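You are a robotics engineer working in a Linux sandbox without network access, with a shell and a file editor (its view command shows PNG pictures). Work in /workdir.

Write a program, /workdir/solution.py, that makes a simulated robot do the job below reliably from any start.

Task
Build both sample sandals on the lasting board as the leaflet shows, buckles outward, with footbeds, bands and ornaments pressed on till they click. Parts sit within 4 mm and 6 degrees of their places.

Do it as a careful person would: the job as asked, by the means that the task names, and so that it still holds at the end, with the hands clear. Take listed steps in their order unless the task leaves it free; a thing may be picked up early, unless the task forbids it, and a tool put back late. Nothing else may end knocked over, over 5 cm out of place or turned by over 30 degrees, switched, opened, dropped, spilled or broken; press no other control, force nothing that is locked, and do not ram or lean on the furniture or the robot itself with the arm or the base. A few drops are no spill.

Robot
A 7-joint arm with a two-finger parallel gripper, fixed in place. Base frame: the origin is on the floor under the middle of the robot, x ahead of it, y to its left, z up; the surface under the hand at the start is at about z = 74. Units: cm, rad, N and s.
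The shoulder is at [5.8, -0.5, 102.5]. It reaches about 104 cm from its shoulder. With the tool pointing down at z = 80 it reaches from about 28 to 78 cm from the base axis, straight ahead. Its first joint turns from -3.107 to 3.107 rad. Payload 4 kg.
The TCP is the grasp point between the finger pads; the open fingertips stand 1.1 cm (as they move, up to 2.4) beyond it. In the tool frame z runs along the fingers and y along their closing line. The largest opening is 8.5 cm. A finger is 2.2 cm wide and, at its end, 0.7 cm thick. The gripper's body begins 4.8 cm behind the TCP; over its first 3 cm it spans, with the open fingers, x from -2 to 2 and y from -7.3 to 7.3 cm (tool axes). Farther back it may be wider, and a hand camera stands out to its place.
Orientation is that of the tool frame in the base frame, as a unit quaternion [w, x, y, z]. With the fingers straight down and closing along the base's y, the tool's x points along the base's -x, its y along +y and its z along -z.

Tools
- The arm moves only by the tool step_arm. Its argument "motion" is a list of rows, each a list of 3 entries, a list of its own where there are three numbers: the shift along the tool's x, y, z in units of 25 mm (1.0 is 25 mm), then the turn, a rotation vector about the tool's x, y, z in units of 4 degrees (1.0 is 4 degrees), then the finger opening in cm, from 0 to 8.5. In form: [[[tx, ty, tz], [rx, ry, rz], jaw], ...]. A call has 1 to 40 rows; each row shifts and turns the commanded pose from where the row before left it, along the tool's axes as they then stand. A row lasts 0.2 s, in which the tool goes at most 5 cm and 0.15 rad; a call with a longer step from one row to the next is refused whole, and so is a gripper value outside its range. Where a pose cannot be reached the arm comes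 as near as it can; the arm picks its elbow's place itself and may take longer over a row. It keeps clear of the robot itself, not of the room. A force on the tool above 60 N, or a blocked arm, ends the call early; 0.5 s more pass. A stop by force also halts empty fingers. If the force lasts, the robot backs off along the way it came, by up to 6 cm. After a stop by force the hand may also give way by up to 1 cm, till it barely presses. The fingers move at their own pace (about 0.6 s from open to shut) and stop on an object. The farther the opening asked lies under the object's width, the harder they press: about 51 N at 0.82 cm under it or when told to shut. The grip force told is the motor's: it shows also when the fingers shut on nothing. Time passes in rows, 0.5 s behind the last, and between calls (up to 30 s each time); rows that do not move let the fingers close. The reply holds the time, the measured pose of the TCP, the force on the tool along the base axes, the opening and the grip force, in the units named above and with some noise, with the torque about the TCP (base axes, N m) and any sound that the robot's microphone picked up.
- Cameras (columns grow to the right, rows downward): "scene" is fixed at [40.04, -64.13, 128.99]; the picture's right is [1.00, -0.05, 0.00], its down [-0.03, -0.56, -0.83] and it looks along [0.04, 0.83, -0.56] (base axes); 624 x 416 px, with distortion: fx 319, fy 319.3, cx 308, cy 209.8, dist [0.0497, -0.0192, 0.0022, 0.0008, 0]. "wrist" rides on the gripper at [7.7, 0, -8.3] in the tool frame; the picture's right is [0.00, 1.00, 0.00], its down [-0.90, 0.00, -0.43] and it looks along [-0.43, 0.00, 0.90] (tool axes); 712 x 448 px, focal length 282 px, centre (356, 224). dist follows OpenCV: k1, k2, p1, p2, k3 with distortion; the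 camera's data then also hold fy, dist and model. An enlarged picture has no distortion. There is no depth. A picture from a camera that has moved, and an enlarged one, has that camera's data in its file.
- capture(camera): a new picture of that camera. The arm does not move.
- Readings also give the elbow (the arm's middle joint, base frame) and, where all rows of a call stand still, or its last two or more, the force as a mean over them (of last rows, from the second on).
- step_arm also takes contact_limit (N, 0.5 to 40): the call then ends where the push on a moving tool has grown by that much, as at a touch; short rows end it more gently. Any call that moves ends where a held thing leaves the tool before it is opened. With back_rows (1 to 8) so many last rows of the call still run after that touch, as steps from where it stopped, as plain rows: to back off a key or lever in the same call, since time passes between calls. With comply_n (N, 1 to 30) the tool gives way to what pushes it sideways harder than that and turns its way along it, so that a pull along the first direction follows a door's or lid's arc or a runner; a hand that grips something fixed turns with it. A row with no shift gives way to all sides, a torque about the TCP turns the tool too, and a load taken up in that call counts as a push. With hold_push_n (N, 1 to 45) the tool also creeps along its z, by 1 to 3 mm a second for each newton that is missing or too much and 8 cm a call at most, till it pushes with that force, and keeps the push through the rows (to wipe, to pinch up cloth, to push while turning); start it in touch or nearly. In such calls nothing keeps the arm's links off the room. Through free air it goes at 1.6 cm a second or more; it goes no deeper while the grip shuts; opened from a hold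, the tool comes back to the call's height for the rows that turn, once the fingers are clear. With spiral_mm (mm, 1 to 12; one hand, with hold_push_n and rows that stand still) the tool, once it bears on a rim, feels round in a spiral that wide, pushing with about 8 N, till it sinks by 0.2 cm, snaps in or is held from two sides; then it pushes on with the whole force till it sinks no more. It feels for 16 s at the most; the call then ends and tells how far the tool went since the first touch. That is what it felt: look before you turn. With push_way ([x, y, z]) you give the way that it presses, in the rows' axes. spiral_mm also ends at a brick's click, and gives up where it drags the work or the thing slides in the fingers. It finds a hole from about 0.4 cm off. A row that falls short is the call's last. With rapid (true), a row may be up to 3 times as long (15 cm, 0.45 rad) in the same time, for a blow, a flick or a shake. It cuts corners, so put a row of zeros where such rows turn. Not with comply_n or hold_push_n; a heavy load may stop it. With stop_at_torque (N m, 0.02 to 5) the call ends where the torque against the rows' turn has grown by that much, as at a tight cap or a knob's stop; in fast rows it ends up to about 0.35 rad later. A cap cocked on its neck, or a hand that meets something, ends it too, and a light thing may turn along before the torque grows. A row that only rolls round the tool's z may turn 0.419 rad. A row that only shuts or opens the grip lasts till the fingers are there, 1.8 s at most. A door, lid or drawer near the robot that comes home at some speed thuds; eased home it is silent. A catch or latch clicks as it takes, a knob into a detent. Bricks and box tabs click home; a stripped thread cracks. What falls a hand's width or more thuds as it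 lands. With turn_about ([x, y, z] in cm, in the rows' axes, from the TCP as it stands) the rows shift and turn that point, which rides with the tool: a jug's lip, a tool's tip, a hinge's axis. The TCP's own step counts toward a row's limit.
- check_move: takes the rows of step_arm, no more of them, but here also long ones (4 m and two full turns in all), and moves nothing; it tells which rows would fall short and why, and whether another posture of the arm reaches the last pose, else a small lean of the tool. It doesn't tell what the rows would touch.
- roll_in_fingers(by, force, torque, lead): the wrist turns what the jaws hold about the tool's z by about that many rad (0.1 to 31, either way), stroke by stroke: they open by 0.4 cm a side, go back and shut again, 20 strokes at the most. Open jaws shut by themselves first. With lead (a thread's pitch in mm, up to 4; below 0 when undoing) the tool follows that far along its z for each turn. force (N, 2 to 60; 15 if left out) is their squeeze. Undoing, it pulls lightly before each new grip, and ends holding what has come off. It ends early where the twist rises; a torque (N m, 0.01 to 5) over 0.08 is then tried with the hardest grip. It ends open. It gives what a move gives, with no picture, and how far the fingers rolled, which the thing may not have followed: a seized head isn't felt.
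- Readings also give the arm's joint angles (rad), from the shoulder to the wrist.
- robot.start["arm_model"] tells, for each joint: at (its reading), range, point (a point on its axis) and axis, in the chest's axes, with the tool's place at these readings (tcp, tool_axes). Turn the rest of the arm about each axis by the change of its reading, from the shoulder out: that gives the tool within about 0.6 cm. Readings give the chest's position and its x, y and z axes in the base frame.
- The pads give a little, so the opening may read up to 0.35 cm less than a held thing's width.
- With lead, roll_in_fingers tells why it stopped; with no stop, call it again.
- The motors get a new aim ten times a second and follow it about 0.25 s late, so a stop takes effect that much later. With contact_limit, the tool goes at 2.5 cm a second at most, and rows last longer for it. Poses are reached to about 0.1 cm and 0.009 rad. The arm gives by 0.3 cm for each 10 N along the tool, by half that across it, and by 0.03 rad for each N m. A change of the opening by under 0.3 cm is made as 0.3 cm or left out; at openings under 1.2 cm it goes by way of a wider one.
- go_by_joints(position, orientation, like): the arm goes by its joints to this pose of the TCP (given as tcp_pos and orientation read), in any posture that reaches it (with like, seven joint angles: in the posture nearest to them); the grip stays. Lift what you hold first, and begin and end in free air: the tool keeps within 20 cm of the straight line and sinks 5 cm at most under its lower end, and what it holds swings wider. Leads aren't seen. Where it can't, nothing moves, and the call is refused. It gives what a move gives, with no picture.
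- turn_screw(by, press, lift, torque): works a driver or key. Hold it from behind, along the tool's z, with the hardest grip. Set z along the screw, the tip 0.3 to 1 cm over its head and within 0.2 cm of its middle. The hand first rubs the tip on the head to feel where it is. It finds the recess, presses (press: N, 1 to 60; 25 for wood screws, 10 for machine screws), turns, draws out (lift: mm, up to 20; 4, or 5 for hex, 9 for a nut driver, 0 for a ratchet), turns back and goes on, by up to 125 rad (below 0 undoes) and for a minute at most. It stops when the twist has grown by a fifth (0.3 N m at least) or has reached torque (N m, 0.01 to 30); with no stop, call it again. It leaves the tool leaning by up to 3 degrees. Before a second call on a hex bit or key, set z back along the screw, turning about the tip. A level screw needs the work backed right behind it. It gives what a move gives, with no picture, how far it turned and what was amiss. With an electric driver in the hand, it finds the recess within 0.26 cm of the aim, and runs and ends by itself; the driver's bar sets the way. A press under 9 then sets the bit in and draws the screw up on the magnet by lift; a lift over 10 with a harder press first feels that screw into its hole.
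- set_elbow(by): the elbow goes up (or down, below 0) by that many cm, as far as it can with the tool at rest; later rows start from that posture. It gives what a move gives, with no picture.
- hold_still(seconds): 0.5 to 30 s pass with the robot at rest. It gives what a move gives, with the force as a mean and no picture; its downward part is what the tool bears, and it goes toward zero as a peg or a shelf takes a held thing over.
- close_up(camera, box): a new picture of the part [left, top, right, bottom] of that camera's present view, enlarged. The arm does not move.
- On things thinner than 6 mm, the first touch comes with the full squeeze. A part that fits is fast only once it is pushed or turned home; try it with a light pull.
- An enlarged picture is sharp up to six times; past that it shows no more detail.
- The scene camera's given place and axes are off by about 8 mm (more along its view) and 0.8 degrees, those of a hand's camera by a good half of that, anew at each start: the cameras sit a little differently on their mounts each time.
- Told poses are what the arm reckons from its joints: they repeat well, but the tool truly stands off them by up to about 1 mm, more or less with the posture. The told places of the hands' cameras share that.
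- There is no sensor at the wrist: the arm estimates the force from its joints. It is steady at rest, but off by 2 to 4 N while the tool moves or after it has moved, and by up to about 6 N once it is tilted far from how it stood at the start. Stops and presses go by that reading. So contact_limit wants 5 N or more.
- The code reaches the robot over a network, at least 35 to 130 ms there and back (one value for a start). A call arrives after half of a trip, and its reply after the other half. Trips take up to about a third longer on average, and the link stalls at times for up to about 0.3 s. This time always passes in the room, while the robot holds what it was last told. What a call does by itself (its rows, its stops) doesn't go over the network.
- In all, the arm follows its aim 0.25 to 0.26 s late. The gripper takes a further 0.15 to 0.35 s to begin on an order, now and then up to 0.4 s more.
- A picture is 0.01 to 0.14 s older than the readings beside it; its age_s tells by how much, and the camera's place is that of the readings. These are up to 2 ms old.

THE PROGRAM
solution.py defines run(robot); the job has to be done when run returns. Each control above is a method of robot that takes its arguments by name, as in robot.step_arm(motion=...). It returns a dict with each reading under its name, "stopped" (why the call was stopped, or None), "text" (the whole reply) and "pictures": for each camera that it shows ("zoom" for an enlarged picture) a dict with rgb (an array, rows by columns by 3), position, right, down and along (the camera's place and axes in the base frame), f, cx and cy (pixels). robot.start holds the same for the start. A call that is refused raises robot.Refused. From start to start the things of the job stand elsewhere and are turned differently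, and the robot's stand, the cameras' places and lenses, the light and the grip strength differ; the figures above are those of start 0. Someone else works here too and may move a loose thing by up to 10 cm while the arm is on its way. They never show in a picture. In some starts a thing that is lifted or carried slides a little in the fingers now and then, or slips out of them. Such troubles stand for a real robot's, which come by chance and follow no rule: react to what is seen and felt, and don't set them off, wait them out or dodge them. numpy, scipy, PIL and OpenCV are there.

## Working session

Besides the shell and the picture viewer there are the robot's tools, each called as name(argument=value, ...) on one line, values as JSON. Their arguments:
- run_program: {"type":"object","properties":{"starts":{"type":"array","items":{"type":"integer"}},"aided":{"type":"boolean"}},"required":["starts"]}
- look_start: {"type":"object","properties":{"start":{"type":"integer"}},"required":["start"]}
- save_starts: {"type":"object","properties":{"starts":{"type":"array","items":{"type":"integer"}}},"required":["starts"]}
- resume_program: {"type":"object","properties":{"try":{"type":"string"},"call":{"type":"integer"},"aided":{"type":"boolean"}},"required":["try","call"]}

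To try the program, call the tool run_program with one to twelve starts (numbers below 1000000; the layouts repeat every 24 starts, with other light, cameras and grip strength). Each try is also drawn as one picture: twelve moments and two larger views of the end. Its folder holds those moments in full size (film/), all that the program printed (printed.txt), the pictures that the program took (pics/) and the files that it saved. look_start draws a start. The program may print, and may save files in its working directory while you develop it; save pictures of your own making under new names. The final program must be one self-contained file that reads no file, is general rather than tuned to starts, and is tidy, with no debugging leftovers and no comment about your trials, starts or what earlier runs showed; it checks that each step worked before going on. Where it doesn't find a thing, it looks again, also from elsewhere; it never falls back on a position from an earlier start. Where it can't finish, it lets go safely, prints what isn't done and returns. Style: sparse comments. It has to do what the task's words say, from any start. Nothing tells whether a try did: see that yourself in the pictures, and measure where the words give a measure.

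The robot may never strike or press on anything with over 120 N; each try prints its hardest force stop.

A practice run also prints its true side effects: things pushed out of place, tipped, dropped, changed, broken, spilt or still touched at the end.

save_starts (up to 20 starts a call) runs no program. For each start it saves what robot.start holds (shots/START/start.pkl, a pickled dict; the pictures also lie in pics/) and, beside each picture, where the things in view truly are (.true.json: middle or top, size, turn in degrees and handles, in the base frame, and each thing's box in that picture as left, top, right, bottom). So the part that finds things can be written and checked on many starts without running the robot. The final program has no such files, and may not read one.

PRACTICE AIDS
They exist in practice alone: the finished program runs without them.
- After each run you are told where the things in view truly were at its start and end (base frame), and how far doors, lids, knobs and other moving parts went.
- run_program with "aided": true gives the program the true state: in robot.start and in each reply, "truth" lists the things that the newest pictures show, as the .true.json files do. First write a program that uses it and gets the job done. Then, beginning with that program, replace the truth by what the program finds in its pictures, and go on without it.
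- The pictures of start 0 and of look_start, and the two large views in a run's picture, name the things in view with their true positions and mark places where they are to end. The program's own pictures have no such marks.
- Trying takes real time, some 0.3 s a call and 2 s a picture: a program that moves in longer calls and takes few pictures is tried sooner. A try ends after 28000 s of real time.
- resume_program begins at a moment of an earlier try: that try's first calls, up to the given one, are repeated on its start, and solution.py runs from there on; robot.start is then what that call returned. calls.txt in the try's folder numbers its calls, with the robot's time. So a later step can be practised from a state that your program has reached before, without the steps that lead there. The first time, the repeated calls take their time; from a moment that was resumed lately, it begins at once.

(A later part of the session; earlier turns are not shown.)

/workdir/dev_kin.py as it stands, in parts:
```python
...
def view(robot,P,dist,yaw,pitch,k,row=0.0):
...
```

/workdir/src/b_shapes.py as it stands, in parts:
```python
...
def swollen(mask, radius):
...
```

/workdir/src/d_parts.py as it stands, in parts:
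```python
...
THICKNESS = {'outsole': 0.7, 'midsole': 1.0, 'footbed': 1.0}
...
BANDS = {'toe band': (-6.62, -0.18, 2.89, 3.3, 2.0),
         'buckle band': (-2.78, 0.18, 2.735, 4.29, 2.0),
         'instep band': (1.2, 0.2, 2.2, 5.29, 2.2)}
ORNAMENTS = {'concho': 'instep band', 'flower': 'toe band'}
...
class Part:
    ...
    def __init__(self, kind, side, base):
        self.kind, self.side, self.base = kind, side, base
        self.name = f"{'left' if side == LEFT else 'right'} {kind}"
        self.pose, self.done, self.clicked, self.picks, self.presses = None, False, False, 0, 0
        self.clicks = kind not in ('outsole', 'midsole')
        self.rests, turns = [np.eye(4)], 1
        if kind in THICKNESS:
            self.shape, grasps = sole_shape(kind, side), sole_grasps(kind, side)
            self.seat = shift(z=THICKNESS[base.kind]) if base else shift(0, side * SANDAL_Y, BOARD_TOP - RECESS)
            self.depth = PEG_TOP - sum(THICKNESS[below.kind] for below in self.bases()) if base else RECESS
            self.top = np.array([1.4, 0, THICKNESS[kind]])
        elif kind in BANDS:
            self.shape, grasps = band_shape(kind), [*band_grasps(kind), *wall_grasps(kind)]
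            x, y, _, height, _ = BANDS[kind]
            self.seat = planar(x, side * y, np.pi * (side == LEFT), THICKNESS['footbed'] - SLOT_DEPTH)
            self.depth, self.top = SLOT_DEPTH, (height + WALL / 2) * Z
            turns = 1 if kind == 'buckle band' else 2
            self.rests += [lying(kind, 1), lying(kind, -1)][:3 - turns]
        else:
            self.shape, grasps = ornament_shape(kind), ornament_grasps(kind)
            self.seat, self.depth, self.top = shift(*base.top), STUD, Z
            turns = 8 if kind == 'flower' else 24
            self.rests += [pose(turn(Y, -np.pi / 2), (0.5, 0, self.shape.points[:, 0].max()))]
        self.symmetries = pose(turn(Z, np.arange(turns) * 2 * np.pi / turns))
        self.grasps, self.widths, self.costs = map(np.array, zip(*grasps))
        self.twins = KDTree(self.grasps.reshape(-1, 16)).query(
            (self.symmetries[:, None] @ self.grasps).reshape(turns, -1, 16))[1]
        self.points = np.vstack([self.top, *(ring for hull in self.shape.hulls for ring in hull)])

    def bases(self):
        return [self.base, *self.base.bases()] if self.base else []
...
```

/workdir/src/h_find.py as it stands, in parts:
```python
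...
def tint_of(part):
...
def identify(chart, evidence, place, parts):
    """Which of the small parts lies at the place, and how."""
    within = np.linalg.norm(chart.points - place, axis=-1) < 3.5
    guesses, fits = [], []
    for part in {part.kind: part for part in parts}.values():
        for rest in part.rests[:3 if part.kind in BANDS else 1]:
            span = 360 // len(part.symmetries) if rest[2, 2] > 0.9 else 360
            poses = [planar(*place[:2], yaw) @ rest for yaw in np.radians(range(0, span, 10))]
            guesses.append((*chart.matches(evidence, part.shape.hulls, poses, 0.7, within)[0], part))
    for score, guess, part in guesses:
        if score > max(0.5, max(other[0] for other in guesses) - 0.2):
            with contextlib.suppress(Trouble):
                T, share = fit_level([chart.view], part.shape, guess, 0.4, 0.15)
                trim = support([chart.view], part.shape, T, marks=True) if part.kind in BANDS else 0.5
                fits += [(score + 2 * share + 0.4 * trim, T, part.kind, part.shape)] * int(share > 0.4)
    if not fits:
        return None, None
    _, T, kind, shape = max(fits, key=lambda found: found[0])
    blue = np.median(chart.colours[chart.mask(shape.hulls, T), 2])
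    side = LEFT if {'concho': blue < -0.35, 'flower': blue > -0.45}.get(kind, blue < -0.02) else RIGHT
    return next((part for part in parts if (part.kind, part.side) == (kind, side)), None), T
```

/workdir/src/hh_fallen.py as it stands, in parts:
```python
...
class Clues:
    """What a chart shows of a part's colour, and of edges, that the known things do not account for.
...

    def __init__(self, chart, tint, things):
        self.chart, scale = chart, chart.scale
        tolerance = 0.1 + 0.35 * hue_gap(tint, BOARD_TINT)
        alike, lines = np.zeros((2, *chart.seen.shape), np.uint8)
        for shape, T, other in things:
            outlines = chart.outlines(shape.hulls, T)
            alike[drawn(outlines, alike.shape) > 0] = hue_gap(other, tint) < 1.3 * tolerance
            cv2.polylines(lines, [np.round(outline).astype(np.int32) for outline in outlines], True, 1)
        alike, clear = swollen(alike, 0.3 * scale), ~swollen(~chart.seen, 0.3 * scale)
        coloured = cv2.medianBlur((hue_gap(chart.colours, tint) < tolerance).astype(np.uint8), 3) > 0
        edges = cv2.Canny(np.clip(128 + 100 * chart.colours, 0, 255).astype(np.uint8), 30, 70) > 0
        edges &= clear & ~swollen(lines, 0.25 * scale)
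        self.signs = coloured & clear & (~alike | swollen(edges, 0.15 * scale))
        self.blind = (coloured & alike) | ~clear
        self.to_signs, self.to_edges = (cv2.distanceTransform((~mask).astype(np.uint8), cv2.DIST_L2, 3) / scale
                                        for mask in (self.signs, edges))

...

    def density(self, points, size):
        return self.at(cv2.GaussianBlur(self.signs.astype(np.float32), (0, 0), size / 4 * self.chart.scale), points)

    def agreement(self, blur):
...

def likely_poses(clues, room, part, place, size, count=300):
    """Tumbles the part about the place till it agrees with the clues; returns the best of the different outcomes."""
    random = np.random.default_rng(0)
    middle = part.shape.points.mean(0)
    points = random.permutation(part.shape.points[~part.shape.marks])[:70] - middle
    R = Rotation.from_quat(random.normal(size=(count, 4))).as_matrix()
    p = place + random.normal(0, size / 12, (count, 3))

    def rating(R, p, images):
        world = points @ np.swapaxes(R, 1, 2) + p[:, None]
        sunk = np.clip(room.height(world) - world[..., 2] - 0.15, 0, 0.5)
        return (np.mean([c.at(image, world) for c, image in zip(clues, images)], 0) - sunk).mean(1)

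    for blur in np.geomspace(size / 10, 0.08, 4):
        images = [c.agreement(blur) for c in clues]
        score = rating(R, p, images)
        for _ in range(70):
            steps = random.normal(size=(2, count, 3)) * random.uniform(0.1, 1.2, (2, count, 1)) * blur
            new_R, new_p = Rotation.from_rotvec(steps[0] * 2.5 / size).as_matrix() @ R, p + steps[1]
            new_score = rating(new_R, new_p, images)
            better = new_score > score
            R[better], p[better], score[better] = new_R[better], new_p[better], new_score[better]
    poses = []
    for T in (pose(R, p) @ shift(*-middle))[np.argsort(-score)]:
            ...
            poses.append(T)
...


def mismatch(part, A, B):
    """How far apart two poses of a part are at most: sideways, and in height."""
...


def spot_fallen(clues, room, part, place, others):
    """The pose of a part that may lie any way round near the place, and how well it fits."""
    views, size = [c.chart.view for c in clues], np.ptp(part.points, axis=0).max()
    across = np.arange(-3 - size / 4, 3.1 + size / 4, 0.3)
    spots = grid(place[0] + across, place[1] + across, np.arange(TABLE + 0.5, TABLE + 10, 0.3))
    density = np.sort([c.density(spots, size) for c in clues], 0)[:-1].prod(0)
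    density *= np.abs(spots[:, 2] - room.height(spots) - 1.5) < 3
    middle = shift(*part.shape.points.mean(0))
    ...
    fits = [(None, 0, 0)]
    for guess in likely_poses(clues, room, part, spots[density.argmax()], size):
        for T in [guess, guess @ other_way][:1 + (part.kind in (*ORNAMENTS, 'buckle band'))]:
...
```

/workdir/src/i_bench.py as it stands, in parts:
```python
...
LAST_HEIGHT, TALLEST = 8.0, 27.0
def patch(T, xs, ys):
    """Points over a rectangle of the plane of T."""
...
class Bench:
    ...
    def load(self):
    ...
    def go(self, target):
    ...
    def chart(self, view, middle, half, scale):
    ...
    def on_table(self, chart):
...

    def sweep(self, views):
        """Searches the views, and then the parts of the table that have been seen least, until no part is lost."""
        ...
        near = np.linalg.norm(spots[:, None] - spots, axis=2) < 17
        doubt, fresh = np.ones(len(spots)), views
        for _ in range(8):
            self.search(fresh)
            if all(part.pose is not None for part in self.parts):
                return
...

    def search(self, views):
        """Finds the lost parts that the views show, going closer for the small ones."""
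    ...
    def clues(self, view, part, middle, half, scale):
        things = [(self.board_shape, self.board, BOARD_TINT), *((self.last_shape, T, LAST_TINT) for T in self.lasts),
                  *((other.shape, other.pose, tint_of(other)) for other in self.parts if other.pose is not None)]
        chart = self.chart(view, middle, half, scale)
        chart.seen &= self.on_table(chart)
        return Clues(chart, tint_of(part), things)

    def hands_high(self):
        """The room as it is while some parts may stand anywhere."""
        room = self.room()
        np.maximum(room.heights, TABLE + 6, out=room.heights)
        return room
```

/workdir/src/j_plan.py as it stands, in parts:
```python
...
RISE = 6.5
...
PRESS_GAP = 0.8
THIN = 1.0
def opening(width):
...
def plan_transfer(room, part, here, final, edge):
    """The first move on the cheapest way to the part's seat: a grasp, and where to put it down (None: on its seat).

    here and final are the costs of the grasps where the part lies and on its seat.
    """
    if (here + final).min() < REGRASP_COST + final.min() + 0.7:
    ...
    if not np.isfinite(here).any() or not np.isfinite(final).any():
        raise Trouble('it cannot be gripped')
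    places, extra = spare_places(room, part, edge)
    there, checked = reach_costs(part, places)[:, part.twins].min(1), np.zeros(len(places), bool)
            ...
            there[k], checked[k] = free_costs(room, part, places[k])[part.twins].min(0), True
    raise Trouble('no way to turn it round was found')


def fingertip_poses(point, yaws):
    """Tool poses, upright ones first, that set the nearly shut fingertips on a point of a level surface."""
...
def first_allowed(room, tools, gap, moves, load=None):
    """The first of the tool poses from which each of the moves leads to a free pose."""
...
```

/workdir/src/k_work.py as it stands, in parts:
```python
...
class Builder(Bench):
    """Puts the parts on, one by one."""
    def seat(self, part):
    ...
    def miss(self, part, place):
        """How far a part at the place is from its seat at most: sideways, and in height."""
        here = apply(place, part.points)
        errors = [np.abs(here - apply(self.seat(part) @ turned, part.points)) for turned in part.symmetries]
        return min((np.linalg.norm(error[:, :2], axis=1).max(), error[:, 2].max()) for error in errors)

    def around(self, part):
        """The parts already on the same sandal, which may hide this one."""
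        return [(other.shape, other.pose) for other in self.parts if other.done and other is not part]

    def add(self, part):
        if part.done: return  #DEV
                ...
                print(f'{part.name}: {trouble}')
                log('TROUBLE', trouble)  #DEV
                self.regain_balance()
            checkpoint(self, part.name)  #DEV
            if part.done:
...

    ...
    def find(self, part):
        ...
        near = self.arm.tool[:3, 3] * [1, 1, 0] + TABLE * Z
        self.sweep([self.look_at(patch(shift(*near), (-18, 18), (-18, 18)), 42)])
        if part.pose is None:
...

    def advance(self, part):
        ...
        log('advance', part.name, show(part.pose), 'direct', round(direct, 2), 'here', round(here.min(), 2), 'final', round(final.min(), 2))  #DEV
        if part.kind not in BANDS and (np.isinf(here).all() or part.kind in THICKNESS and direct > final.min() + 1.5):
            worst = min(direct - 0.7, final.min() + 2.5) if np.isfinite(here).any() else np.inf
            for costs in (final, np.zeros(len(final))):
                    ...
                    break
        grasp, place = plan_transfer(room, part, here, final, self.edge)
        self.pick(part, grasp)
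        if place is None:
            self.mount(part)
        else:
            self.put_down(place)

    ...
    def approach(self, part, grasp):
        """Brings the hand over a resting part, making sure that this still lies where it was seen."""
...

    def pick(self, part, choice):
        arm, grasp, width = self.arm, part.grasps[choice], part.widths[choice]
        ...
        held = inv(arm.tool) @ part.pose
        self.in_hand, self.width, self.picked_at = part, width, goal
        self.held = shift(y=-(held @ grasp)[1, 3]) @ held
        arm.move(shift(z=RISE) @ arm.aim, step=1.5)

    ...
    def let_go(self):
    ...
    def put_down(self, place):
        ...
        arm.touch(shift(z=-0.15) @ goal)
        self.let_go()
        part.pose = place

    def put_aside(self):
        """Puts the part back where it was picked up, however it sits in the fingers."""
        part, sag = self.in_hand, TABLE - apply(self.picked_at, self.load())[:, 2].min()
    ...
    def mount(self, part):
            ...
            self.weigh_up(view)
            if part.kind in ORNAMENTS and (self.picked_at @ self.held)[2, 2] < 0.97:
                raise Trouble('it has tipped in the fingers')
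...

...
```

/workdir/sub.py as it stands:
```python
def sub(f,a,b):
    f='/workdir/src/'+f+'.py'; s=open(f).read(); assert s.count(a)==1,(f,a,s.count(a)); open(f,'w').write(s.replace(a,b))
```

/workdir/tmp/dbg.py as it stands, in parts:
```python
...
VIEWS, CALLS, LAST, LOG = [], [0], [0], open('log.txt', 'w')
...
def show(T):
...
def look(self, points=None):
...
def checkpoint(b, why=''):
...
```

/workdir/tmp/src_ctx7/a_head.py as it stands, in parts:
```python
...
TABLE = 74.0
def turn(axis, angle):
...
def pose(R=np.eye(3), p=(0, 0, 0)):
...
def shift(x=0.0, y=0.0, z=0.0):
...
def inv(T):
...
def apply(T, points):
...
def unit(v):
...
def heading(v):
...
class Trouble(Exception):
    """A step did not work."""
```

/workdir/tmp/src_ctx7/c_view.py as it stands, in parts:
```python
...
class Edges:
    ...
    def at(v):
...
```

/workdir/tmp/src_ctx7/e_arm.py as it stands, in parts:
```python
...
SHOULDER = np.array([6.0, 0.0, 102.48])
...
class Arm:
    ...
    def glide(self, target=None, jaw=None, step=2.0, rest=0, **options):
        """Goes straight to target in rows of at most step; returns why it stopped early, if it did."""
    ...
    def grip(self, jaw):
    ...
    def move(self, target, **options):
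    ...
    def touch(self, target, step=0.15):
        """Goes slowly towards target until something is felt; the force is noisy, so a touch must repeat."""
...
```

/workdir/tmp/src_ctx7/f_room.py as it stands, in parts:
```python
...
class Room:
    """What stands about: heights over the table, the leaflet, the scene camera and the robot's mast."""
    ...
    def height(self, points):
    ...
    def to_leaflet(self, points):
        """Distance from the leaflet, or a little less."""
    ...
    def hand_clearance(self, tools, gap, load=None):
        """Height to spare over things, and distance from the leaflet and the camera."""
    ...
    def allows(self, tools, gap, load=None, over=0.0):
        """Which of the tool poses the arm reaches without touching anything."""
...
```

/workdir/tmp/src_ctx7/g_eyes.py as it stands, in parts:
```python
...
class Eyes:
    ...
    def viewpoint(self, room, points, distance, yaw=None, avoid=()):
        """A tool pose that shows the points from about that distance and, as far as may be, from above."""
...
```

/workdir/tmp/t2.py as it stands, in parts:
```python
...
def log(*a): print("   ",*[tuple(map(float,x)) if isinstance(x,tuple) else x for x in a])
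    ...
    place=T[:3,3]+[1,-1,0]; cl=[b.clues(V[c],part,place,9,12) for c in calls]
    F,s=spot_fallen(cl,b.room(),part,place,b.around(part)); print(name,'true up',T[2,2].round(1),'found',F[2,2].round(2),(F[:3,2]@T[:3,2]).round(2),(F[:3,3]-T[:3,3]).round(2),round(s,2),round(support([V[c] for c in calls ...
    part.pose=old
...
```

```bash
cd /workdir; python3 - <<'E'
from sub import sub
sub('hh_fallen','''    points = random.permutation(part.shape.points[~part.shape.marks])[:70] - middle
''','''    some = random.permutation(np.flatnonzero(~part.shape.marks & ~part.shape.smooth))[:80]
    points, faces = part.shape.points[some] - middle, (part.shape.faces_a[some], part.shape.faces_b[some])
''')
sub('hh_fallen','''        sunk = np.clip(room.height(world) - world[..., 2] - 0.15, 0, 0.5)
        return (np.mean([c.at(image, world) for c, image in zip(clues, images)], 0) - sunk).mean(1)
''','''        total = -np.clip((room.height(world) - world[..., 2]).max(1) - 0.1, 0, 1)
        for c, image in zip(clues, images):
            eye = ((c.chart.view.camera[:3, 3] - p)[:, None] @ R)[:, 0]
            facing = (eye @ faces[0].T > 0) | (eye @ faces[1].T > 0)
            total += (c.at(image, world) * facing).sum(1) / (facing.sum(1) + 1) / len(clues)
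        return total
''')
sub('i_bench','''    def hands_high(self):''','''    def ground(self):
        """What a part can lie on: the table, the board and the soles, each a little smaller than it is."""
        room = Room(self.camera)
        room.add(self.board_shape, self.board, 0)
        for part in self.parts:
            if part.kind in THICKNESS and part.pose is not None:
                room.add(part.shape, part.pose, 0)
        room.heights = cv2.erode(room.heights, np.ones((5, 5)))
        return room

    def hands_high(self):''')
E
sed -i 's/b.room()/b.ground()/' tmp/t2.py; python3 tmp/t2.py
```

```text
    fallen (1.0, 0.94, 1.39) (1.0, 0.84, 1.23) (-1.0, 0.88, 1.14) (-1.0, 0.88, 1.14) (0.98, 0.75, 1.1) (0.97, 0.67, 1.06)
left concho true up 1.0 found 1.0 1.0 [0.02 0.   0.07] 0.94 0.77 6.4
    fallen (0.13, 0.8, 1.22) (0.16, 0.77, 1.15) (-0.16, 0.67, 0.77) (-0.16, 0.65, 0.71) (0.18, 0.41, 0.67) (0.08, 0.38, 0.61)
left concho true up 0.0 found 0.13 0.99 [ 0.   -0.09 -0.1 ] 0.8 0.64 6.4
    fallen (1.0, 0.98, 1.48) (1.0, 0.98, 1.48) (0.99, 0.85, 1.3) (0.98, 0.71, 1.03) (-1.0, 0.88, 0.9) (-1.0, 0.88, 0.9)
right flower true up 1.0 found 1.0 1.0 [ 0.   -0.01  0.  ] 0.98 0.97 8.4
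    fallen (1.0, 0.99, 1.49) (1.0, 0.99, 1.49) (1.0, 0.99, 1.49) (0.99, 0.87, 1.31) (-1.0, 0.86, 0.86) (-1.0, 0.85, 0.85)
right flower true up 1.0 found 1.0 1.0 [-0.01 -0.02 -0.04] 0.99 0.81 8.5
    fallen (0.19, 0.84, 1.23) (0.17, 0.79, 1.11) (-0.19, 0.77, 0.92) (-0.17, 0.75, 0.9) (0.02, 0.43, 0.66) (-0.13, 0.38, 0.65)
right flower true up 0.0 found 0.19 0.98 [ 0.02  0.13 -0.03] 0.84 0.81 8.8
    fallen (-1.0, 0.86, 1.3) (-1.0, 0.86, 1.3) (-0.99, 0.64, 1.02) (-0.96, 0.52, 0.87) (1.0, 0.7, 0.71) (1.0, 0.69, 0.71)
right flower true up -1.0 found -1.0 1.0 [-0.08  0.1   0.3 ] 0.86 0.74 8.8
    fallen (0.91, 0.62, 0.86) (0.88, 0.58, 0.82) (-0.92, 0.61, 0.74) (-0.92, 0.58, 0.72) (0.64, 0.42, 0.64) (-0.62, 0.39, 0.49)
right concho true up 1.0 found 0.91 0.9 [0.07 0.   0.51] 0.62 0.5 6.8
    fallen (0.02, 0.77, 1.19) (-0.06, 0.78, 1.19) (0.01, 0.71, 0.88) (-0.02, 0.67, 0.83) (0.15, 0.52, 0.78) (0.18, 0.49, 0.72)
right concho true up -0.0 found 0.02 1.0 [-0.03  0.   -0.07] 0.77 0.77 7.2
    fallen (-0.99, 0.63, 0.91) (-0.99, 0.63, 0.91) (-1.0, 0.67, 0.87) (-0.89, 0.53, 0.58) (0.98, 0.55, 0.58) (1.0, 0.56, 0.56)
right concho true up -1.0 found -0.99 1.0 [ 0.02 -0.01 -0.04] 0.63 0.57 6.8
    fallen (1.0, 0.99, 1.49) (1.0, 0.99, 1.49) (1.0, 0.96, 1.46) (1.0, 0.91, 1.39) (1.0, 0.88, 1.33) (-1.0, 0.86, 0.86)
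left flower true up 1.0 found 1.0 1.0 [-0. -0.  0.] 0.99 0.96 8.3
    fallen (0.18, 0.81, 1.13) (-0.18, 0.8, 1.08) (0.18, 0.8, 1.07) (-0.18, 0.8, 1.06) (0.15, 0.53, 0.87) (-0.18, 0.54, 0.85)
left flower true up -0.0 found 0.18 0.98 [-0.32 -0.03 -0.1 ] 0.81 0.66 8.9
```

```bash
cd /workdir; python3 - <<'E'
from sub import sub
s=open('src/hh_fallen.py').read()
a=s.index('def likely_poses'); b=s.index('def mismatch')
s=s[:a]+'''def likely_poses(clues, ground, part, place, size, count=320):
    """Tumbles the part about the place till it agrees with the clues; returns the best of the different outcomes."""
    random, shape = np.random.default_rng(0), part.shape
    middle = shape.points.mean(0)
    some = random.permutation(np.flatnonzero(~shape.marks & ~shape.smooth))[:80]
    points, faces = shape.points[some] - middle, (shape.faces_a[some], shape.faces_b[some])
    R = Rotation.from_quat(random.normal(size=(count, 4))).as_matrix()
    p = place + random.normal(0, size / 12, (count, 3))
    # Some of the trials keep to the ways in which the part rests on a level surface.
    level = np.arange(24 * len(part.rests)).reshape(-1, 24)
    R[level] = turn(Z, np.radians(range(0, 360, 15))) @ np.array(part.rests)[:, None, :3, :3]

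    def rating(R, p, images):
        world = points @ np.swapaxes(R, 1, 2) + p[:, None]
        total = -np.clip((ground.height(world) - world[..., 2]).max(1) - 0.1, 0, 1)
        for c, image in zip(clues, images):
            eye = ((c.chart.view.camera[:3, 3] - p)[:, None] @ R)[:, 0]
            facing = (eye @ faces[0].T > 0) | (eye @ faces[1].T > 0)
            total += (c.at(image, world) * facing).sum(1) / (facing.sum(1) + 1) / len(clues)
        return total

    for blur in np.geomspace(size / 10, 0.08, 4):
        images = [c.agreement(blur) for c in clues]
        score = rating(R, p, images)
        for _ in range(70):
            moves, turns = random.normal(size=(2, count, 3)) * random.uniform(0.1, 1.2, (2, count, 1)) * blur
            turns[level, :2] = 0
            new_R, new_p = Rotation.from_rotvec(turns * 2.5 / size).as_matrix() @ R, p + moves
            new_score = rating(new_R, new_p, images)
            better = new_score > score
            R[better], p[better], score[better] = new_R[better], new_p[better], new_score[better]
    outcomes = pose(R, p) @ shift(*-middle)
    poses = [outcomes[group[score[group].argmax()]] for group in level]
    for T in outcomes[np.argsort(-score)[:120]]:
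        if len(poses) < len(level) + 4 and all(mismatch(part, T, other).max() > 0.4 for other in poses):
            poses.append(T)
    return poses


'''+s[b:]
s=s.replace('def spot_fallen(clues, room,','def spot_fallen(clues, ground,').replace('room.height(spots)','ground.height(spots)').replace('likely_poses(clues, room,','likely_poses(clues, ground,')
s=s.replace('''    views, size = [c.chart.view for c in clues], np.ptp(part.points, axis=0).max()
''','''    views, size = [c.chart.view for c in clues], part.size
''').replace('likely_poses(clues, ground, part, place, size, count=320)','likely_poses(clues, ground, part, place, count=320)').replace("spots[density.argmax()], size)","spots[density.argmax()])").replace("    random, shape = np.random.default_rng(0), part.shape\n","    random, shape, size = np.random.default_rng(0), part.shape, part.size\n")
s=s.replace('''    def density(self, points, size):
        return self.at(cv2.GaussianBlur(self.signs.astype(np.float32), (0, 0), size / 4 * self.chart.scale), points)
''','''    def peaks(self):
        """Places where signs of the part gather, and how densely."""
        highest = (self.density > 0.06) & (self.density == cv2.dilate(self.density, np.ones((9, 9))))
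        return list(zip(self.chart.points[highest], self.density[highest]))
''').replace('c.density(spots, size)','c.at(c.density, spots)')
s=s.replace('''    def __init__(self, chart, tint, things):
        self.chart, scale = chart, chart.scale
''','''    def __init__(self, chart, part, things):
        self.chart, scale, tint = chart, chart.scale, tint_of(part)
''').replace('''        self.signs = coloured & clear & (~alike | swollen(edges, 0.15 * scale))
''','''        signs = coloured & clear & (~alike | swollen(edges, 0.15 * scale))
        self.density = cv2.GaussianBlur(signs.astype(np.float32), (0, 0), part.size / 4 * scale)
''').replace('(self.signs, edges)','(signs, edges)')
open('src/hh_fallen.py','w').write(s)
sub('d_parts','''        self.pose, self.done, self.clicked, self.picks, self.presses = None, False, False, 0, 0
''','''        self.pose, self.done, self.clicked, self.upset = None, False, False, False
        self.picks = self.presses = self.shoves = 0
''')
sub('d_parts','''for ring in hull)])
''','''for ring in hull)])
        self.size = np.ptp(self.points, axis=0).max()
''')
sub('i_bench','''        things = [(self.board_shape, self.board, BOARD_TINT), *((self.last_shape, T, LAST_TINT) for T in self.lasts),
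                  *((other.shape, other.pose, tint_of(other)) for other in self.parts if other.pose is not None)]
        chart = self.chart(view, middle, half, scale)
        chart.seen &= self.on_table(chart)
        return Clues(chart, tint_of(part), things)
''','''        things = [(self.board_shape, self.board, BOARD_TINT), *((self.last_shape, T, LAST_TINT) for T in self.lasts)]
        things += [(other.shape, other.pose, tint_of(other if other.kind in THICKNESS else part))
                   for other in self.parts if other.pose is not None and other is not part]
        chart = self.chart(view, middle, half, scale)
        chart.seen &= self.on_table(chart)
        return Clues(chart, part, things)

    def retrieve(self, part, view, tried):
        """Looks from several sides at what may be the part in the view, however and on whatever that lies."""
        eye = view.camera[:3, 3]
        peaks = self.clues(view, part, eye, 1.1 * (eye[2] - TABLE), 6).peaks()
        peaks.sort(key=lambda peak: -peak[1] * np.exp(-np.linalg.norm(peak[0] - eye) / 40))
        log('peaks', *[(p[:2].round(1).tolist(), round(float(d), 2)) for p, d in peaks[:6]])  #DEV
        limit = len(tried) + 4
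        for place, _ in peaks:
            if len(tried) < limit and all(np.linalg.norm(place - other) > 3 for other in tried):
                tried.append(place)
                with contextlib.suppress(Trouble):
                    part.pose, part.upset = self.study(part, place), False
                    return

    def study(self, part, place):
        radius, clues = part.size / 2 + 3.5, []
        while len(clues) < 4:
            area = patch(shift(*place[:2], self.ground().height(place) + 1), *[(-radius, radius)] * 2)
            self.go(self.eyes.viewpoint(self.hands_high(), area, 20 + radius, avoid=[c.chart.view for c in clues]))
            clues.append(self.clues(self.eyes.look(area), part, place, radius + 4, 12))
            if len(clues) == 1:
                peaks = [peak for peak in clues[0].peaks() if np.linalg.norm(peak[0] - place) < radius]
                if not peaks:
                    raise Trouble('nothing like it is there')
                place = max(peaks, key=lambda peak: peak[1])[0]
        ground = self.ground(part)
        found, share = spot_fallen(clues, ground, part, place, self.around(part))
        log('study', part.name, place.round(2).tolist(), [c.chart.view.call for c in clues], show(found), round(share, 2))  #DEV
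        checkpoint(self, 'study')  #DEV
        if share < 0.58:
            raise Trouble('it is something else')
        return found

    def around(self, part):
        """The parts already on the sandals, which may hide this one."""
        return [(other.shape, other.pose) for other in self.parts if other.done and other is not part]
''')
sub('k_work','''    def around(self, part):
        """The parts already on the same sandal, which may hide this one."""
        return [(other.shape, other.pose) for other in self.parts if other.done and other is not part]

''','')
sub('i_bench','''    def ground(self):''','''    def ground(self, without=None):''')
sub('i_bench','''            if part.kind in THICKNESS and part.pose is not None:
                room.add(part.shape, part.pose, 0)''','''            if part.kind in THICKNESS and part.pose is not None and part is not without:
                room.add(part.shape, part.pose, 0)''')
sub('i_bench','''        np.maximum(room.heights, TABLE + 6, out=room.heights)
''','''        room.heights[room.heights < TABLE + TALLEST] += 6
''')
sub('i_bench','''    def sweep(self, views):''','''    def sweep(self, views, wanted=None):''')
sub('i_bench','''        doubt, fresh = np.ones(len(spots)), views
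        for _ in range(8):
            self.search(fresh)
''','''        doubt, fresh, tried = np.ones(len(spots)), views, []
        for _ in range(8):
            self.search(fresh)
            if wanted and fresh and (wanted.pose is None or wanted.upset):
                self.retrieve(wanted, fresh[0], tried)
''')
sub('k_work','''(-18, 18), (-18, 18)), 42)])''','''(-18, 18), (-18, 18)), 42)], part)''')
sub('k_work','''        here = apply(place, part.points)
        errors = [np.abs(here - apply(self.seat(part) @ turned, part.points)) for turned in part.symmetries]
        return min((np.linalg.norm(error[:, :2], axis=1).max(), error[:, 2].max()) for error in errors)
''','''        return mismatch(part, place, self.seat(part))
''')
sub('k_work','''                log('TROUBLE', trouble)  #DEV
''','''                log('TROUBLE', trouble)  #DEV
                part.upset = True
''')
sub('k_work','''        if part.kind not in BANDS and (np.isinf(here).all() or part.kind in THICKNESS and direct > final.min() + 1.5):
''','''        flat = part.kind not in BANDS and part.pose[2, 2] > 0.99 and part.pose[2, 3] < TABLE + 0.3
        if flat and (np.isinf(here).all() or part.kind in THICKNESS and direct > final.min() + 1.5):
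''')
sub('k_work','''        grasp, place = plan_transfer(room, part, here, final, self.edge)
        self.pick(part, grasp)
''','''        grasp, place = plan_transfer(room, part, here, final, self.edge)
        if grasp is None:
            return self.shove(part, *plan_shove(room, part))
        self.pick(part, grasp)
''')
sub('k_work','''    def pick(self, part, choice):''','''    def shove(self, part, tool, way):
        log('shove', show(tool), way.round(1))  #DEV
        arm = self.arm
        arm.grip(PRESS_GAP)
        tool = self.approach(part, inv(part.pose) @ tool)
        part.shoves += 1
        part.pose, part.upset = None, True
        arm.touch(tool, step=0.4)
        arm.touch(shift(*way) @ arm.aim, step=0.4)
        arm.move(shift(*-0.3 * unit(way)) @ arm.aim)
        arm.move(shift(z=RISE) @ arm.aim)

    def pick(self, part, choice):''')
sub('k_work','''        self.in_hand, self.width, self.picked_at = part, width, goal
''','''        self.in_hand, self.grasp, self.width, self.picked_at = part, grasp, width, goal
''')
sub('k_work','(self.picked_at @ self.held)[2, 2] < 0.97','(self.grasp @ self.held)[2, 2] < 0.97')
sub('k_work','''        self.let_go()
        part.pose = place
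''','''        self.let_go()
        part.pose = place
        if part.kind in ORNAMENTS and min(place[2, 2], (self.picked_at @ self.held)[2, 2]) < 0.9:
            part.pose, part.upset = None, True
''')
sub('j_plan','''        raise Trouble('it cannot be gripped')
''','''        return None, None
''')
sub('j_plan','''    raise Trouble('no way to turn it round was found')
''','''    return None, None
''')
sub('j_plan','''    here and final are the costs of the grasps where the part lies and on its seat.
''','''    here and final are the costs of the grasps where the part lies and on its seat. With no way, the grasp is None.
''')
open('src/j_plan.py','a').write('''

def plan_shove(room, part):
    """A tool pose beside the part and a shift that topples it or pushes it into the open."""
    points = apply(part.pose, part.shape.points)
    top = points[points[:, 2] > points[:, 2].max() - 0.5]
    alone = Room(room.camera)
    alone.add(part.shape, part.pose)
    ways = turn(Z, np.radians(range(0, 360, 15))) @ X
    paths = points + np.arange(1, 7)[:, None, None] * ways[:, None, None]
    blocked = ((room.height(paths) > paths[..., 2] + 0.3) | (room.to_leaflet(paths) < 1)).mean((1, 2))
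    radius = np.linalg.norm((points.mean(0) + 4 * ways - SHOULDER)[:, :2], axis=1)
    costs = (6 * blocked + np.ptp(points @ ways.T, axis=0) / part.size + np.abs(radius - 56) / 15
             + np.random.default_rng(part.shoves).uniform(0, 0.4 * part.shoves, len(ways)))
    for way, run_up in itertools.product(ways[np.argsort(costs)], (2.0, 3.0, 4.5)):
        first = top[(top @ way).argmin()]
        spot = (first + top.mean(0)) / 2
        spot = np.r_[(spot - way * (run_up + (spot - first) @ way))[:2], top[:, 2].max() - 0.6]
        tools = fingertip_poses(spot, heading(way) + np.radians(range(0, 360, 45)))
        tools = tools[alone.hand_clearance(tools, PRESS_GAP)[0] > 0]
        way = way * (run_up + 2.5)
        tool = first_allowed(room, tools, PRESS_GAP, [0 * Z, way, way / 2, RISE * Z, way + RISE * Z])
        if tool is not None:
            return tool, way
    raise Trouble('it can neither be gripped nor pushed')
''')
E
sed -i 's/spot_fallen(cl,b.ground()/spot_fallen(cl,b.ground()/' tmp/t2.py; python3 tmp/t2.py | grep -v fallen
cat > tmp/drop.py <<'E'

# dev: drops parts on purpose to exercise the recovery
_pick = Builder.pick
DROPS = {}
def pick(self, part, choice):
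    _pick(self, part, choice)
    rng = np.random.default_rng(int(abs(self.eyes.correction[0, 3]) * 1e6) + CALLS[0]); arm = self.arm
    if DROPS.get(part.name, 0) >= 1 or self.width < THIN or rng.random() > (0.3 if part.kind in THICKNESS else 0.8): return
    DROPS[part.name] = 1
    room = self.room()
    for _ in range(30):
        f = rng.uniform(0, 1.0) if rng.random() < .6 else rng.uniform(0, .25)
        to = (self.seat(part)[:3, 3] + rng.normal(0, 4, 3) - (arm.tool @ self.held)[:3, 3]) * [1, 1, 0]
        T = shift(*(f * to + rng.uniform(1, 7) * Z)) @ arm.aim
        T = T @ pose(turn(Y, rng.normal(0, .3)) @ turn(X, rng.normal(0, .15)))
        way = 2 * unit(to)
        if room.allows(np.array([T, shift(*way) @ T]), 8.5, self.load(), over=1.5).all():
            self.go(T); break
    else: way = 0 * Z
    arm.glide(shift(*way) @ arm.aim, jaw=min(8.5, self.width + .6), step=.5, rest=1)
    arm.grip(opening(self.width))
    log('DROPPED', part.name, show(arm.tool @ self.held))
    raise Trouble('dropped on purpose')
Builder.pick = pick
E
./build.sh tmp/dbg.py tmp/drop.py
```

```text
left concho true up 1.0 found 1.0 1.0 [ 0.02 -0.    0.07] 0.92 0.8 6.0
left concho true up 0.0 found 0.16 0.99 [-0.02 -0.08 -0.18] 0.85 0.65 5.8
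right flower true up 1.0 found 1.0 1.0 [ 0.   -0.01  0.02] 0.99 0.99 5.1
right flower true up 1.0 found 1.0 1.0 [-0.01 -0.02 -0.03] 0.99 0.82 4.7
right flower true up 0.0 found 0.18 0.99 [ 0.04  0.15 -0.  ] 0.83 0.71 6.7
right flower true up -1.0 found -1.0 1.0 [-0.08  0.1   0.29] 0.86 0.76 5.7
right concho true up 1.0 found 1.0 1.0 [ 0.03  0.24 -0.01] 0.77 0.68 7.6
right concho true up -0.0 found 0.01 1.0 [-0.03  0.   -0.08] 0.76 0.86 4.3
right concho true up -1.0 found -1.0 0.99 [-0.05  0.05 -0.02] 0.71 0.59 7.8
left flower true up 1.0 found 1.0 1.0 [ 0. -0.  0.] 0.99 0.94 6.2
left flower true up -0.0 found 0.18 0.98 [-0.32 -0.03 -0.1 ] 0.8 0.67 8.9
2243 solution.py
```

```bash
cd /workdir && ls && wc -l src/*.py && cat build.sh final.sh && cat tmp/dbg.py tmp/drop.py
```

```text
build.sh
dev.py
dev_fit.py
dev_img.py
dev_kin.py
final.sh
lg.sh
lib0.py
mont.py
pics
resume.py
runs
shots
sl.sh
solution.py
src
start0
stats.py
sub.py
tmp
    72 src/a_head.py
   113 src/b_shapes.py
   173 src/c_view.py
   222 src/d_parts.py
   133 src/e_arm.py
   155 src/f_room.py
    85 src/g_eyes.py
   191 src/h_find.py
   112 src/hh_fallen.py
   300 src/i_bench.py
   193 src/j_plan.py
   405 src/k_work.py
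    17 src/z_run.py
  2171 total
#!/bin/bash
# build.sh [extra files...]: concatenates src/*.py (+ extras) into solution.py
cd /workdir; cat src/*.py "$@" > solution.py; python3 -c "import ast;ast.parse(open('/workdir/solution.py').read())"; wc -l solution.py
#!/bin/bash
# final build: no dev lines
cd /workdir; cat src/*.py | python3 -c "
import sys,re
for l in sys.stdin:
    m=re.match(r'(\\s*).*#DEV ?(.*)\\n',l)
    if not m: sys.stdout.write(l)
    elif m[2]: print(m[1]+m[2])
" > solution.py; python3 -c "import ast;ast.parse(open('/workdir/solution.py').read())"; wc -l solution.py; grep -c DEV solution.py


import pickle, base64, time as _time
VIEWS, CALLS, LAST, LOG = [], [0], [0], open('log.txt', 'w')
def log(*a):
    print(f'[{CALLS[0]}]', *a, file=LOG, flush=True)
def show(T):
    return 'None' if T is None else f'({T[0,3]:.2f},{T[1,3]:.2f},{T[2,3]:.2f} y{np.degrees(heading(T[:,1])):.1f} t{np.degrees(np.arccos(min(1,T[2,2]))):.1f})'
def tw(T):
    v = untwist(T); return '[%.2f %.2f %.2f | %.1f %.1f %.1f]' % (*v[:3], *np.degrees(v[3:]))
class Proxy:
    def __init__(s, robot):
        s.r, s.start, s.Refused = robot, robot.start, robot.Refused
    def __getattr__(s, name):
        def call(**k):
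            if name == 'go_by_joints': log('    swing', np.round(LAST[0], 2).tolist(), '->', np.round(k['like'], 2).tolist(), np.round(k['position'], 1).tolist())
            try: out = getattr(s.r, name)(**k)
            except s.r.Refused as e:
                log(name, 'REFUSED', e); raise
            CALLS[0] += 1
            LAST[0] = out.get('joint angles', LAST[0])
            if name in ('step_arm', 'hold_still') or out['stopped']:
                extra = [l for l in out['text'].split('\n') if l.split(':')[0] not in ('time','tcp_pos','orientation','contact_force','moment','finger_gap','finger_force','joint angles','elbow','chest position','chest axes')]
                log('   ', name, len(k.get('motion', [])), {a: (np.round(b, 2).tolist()) for a, b in k.items() if a not in ('motion','like','position','orientation')} or '', out['tcp_pos'], 'F', out['contact_force'], 'gap', out['finger_gap'], out['finger_force'], out['stopped'] or '', *extra)
            return out
        return call
_look = Eyes.look
def look(self, points=None):
    v = _look(self, points); v.call = CALLS[0]; log('view', len(VIEWS)); VIEWS.append(v); return v
Eyes.look = look
def brief(b):
    return dict(board=b.board, leaflet=b.leaflet, table=b.table, edge=b.edge, lasts=b.lasts, camera=b.camera, correction=b.eyes.correction, mount=b.eyes.mount,
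                poses=[p.pose for p in b.parts], done=[p.done for p in b.parts], joints=b.arm.joints, aim=b.arm.aim, jaw=b.arm.jaw, call=CALLS[0])
def dump(b, name='state.pkl'):
    pickle.dump(dict(brief(b), views=[dict(v.__dict__, rgb=v.rgb.round().astype(np.uint8)) for v in VIEWS]), open(name, 'wb'))
CKS = {}
def checkpoint(b, why=''):
    CKS[CALLS[0]] = pickle.dumps(brief(b)); pickle.dump(CKS, open('cks.pkl', 'wb')); log('CHECKPOINT', why)
def begin(robot, cls):
    r = Proxy(robot)
    if 'RESUME' not in globals(): return cls(r)
    d = pickle.loads(base64.b64decode(RESUME)); CALLS[0] = d['call']
    r.start = dict(r.hold_still(seconds=0.5), pictures=r.capture(camera='wrist')['pictures']); r.start['pictures']['scene'] = dict(position=d['camera'])
    b = cls(r)
    for k in 'board leaflet table edge lasts'.split(): setattr(b, k, d[k])
    b.eyes.correction, b.eyes.mount, b.arm.aim, b.arm.jaw = d['correction'], d['mount'], d['aim'], d['jaw']
    for p, T, dn in zip(b.parts, d['poses'], d['done']): p.pose, p.done = T, dn
    return b

# dev: drops parts on purpose to exercise the recovery
_pick = Builder.pick
DROPS = {}
def pick(self, part, choice):
    _pick(self, part, choice)
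    rng = np.random.default_rng(int(abs(self.eyes.correction[0, 3]) * 1e6) + CALLS[0]); arm = self.arm
    if DROPS.get(part.name, 0) >= 1 or self.width < THIN or rng.random() > (0.3 if part.kind in THICKNESS else 0.8): return
    DROPS[part.name] = 1
    room = self.room()
    for _ in range(30):
        f = rng.uniform(0, 1.0) if rng.random() < .6 else rng.uniform(0, .25)
        to = (self.seat(part)[:3, 3] + rng.normal(0, 4, 3) - (arm.tool @ self.held)[:3, 3]) * [1, 1, 0]
        T = shift(*(f * to + rng.uniform(1, 7) * Z)) @ arm.aim
        T = T @ pose(turn(Y, rng.normal(0, .3)) @ turn(X, rng.normal(0, .15)))
        way = 2 * unit(to)
        if room.allows(np.array([T, shift(*way) @ T]), 8.5, self.load(), over=1.5).all():
            self.go(T); break
    else: way = 0 * Z
    arm.glide(shift(*way) @ arm.aim, jaw=min(8.5, self.width + .6), step=.5, rest=1)
    arm.grip(opening(self.width))
    log('DROPPED', part.name, show(arm.tool @ self.held))
    raise Trouble('dropped on purpose')
Builder.pick = pick
```

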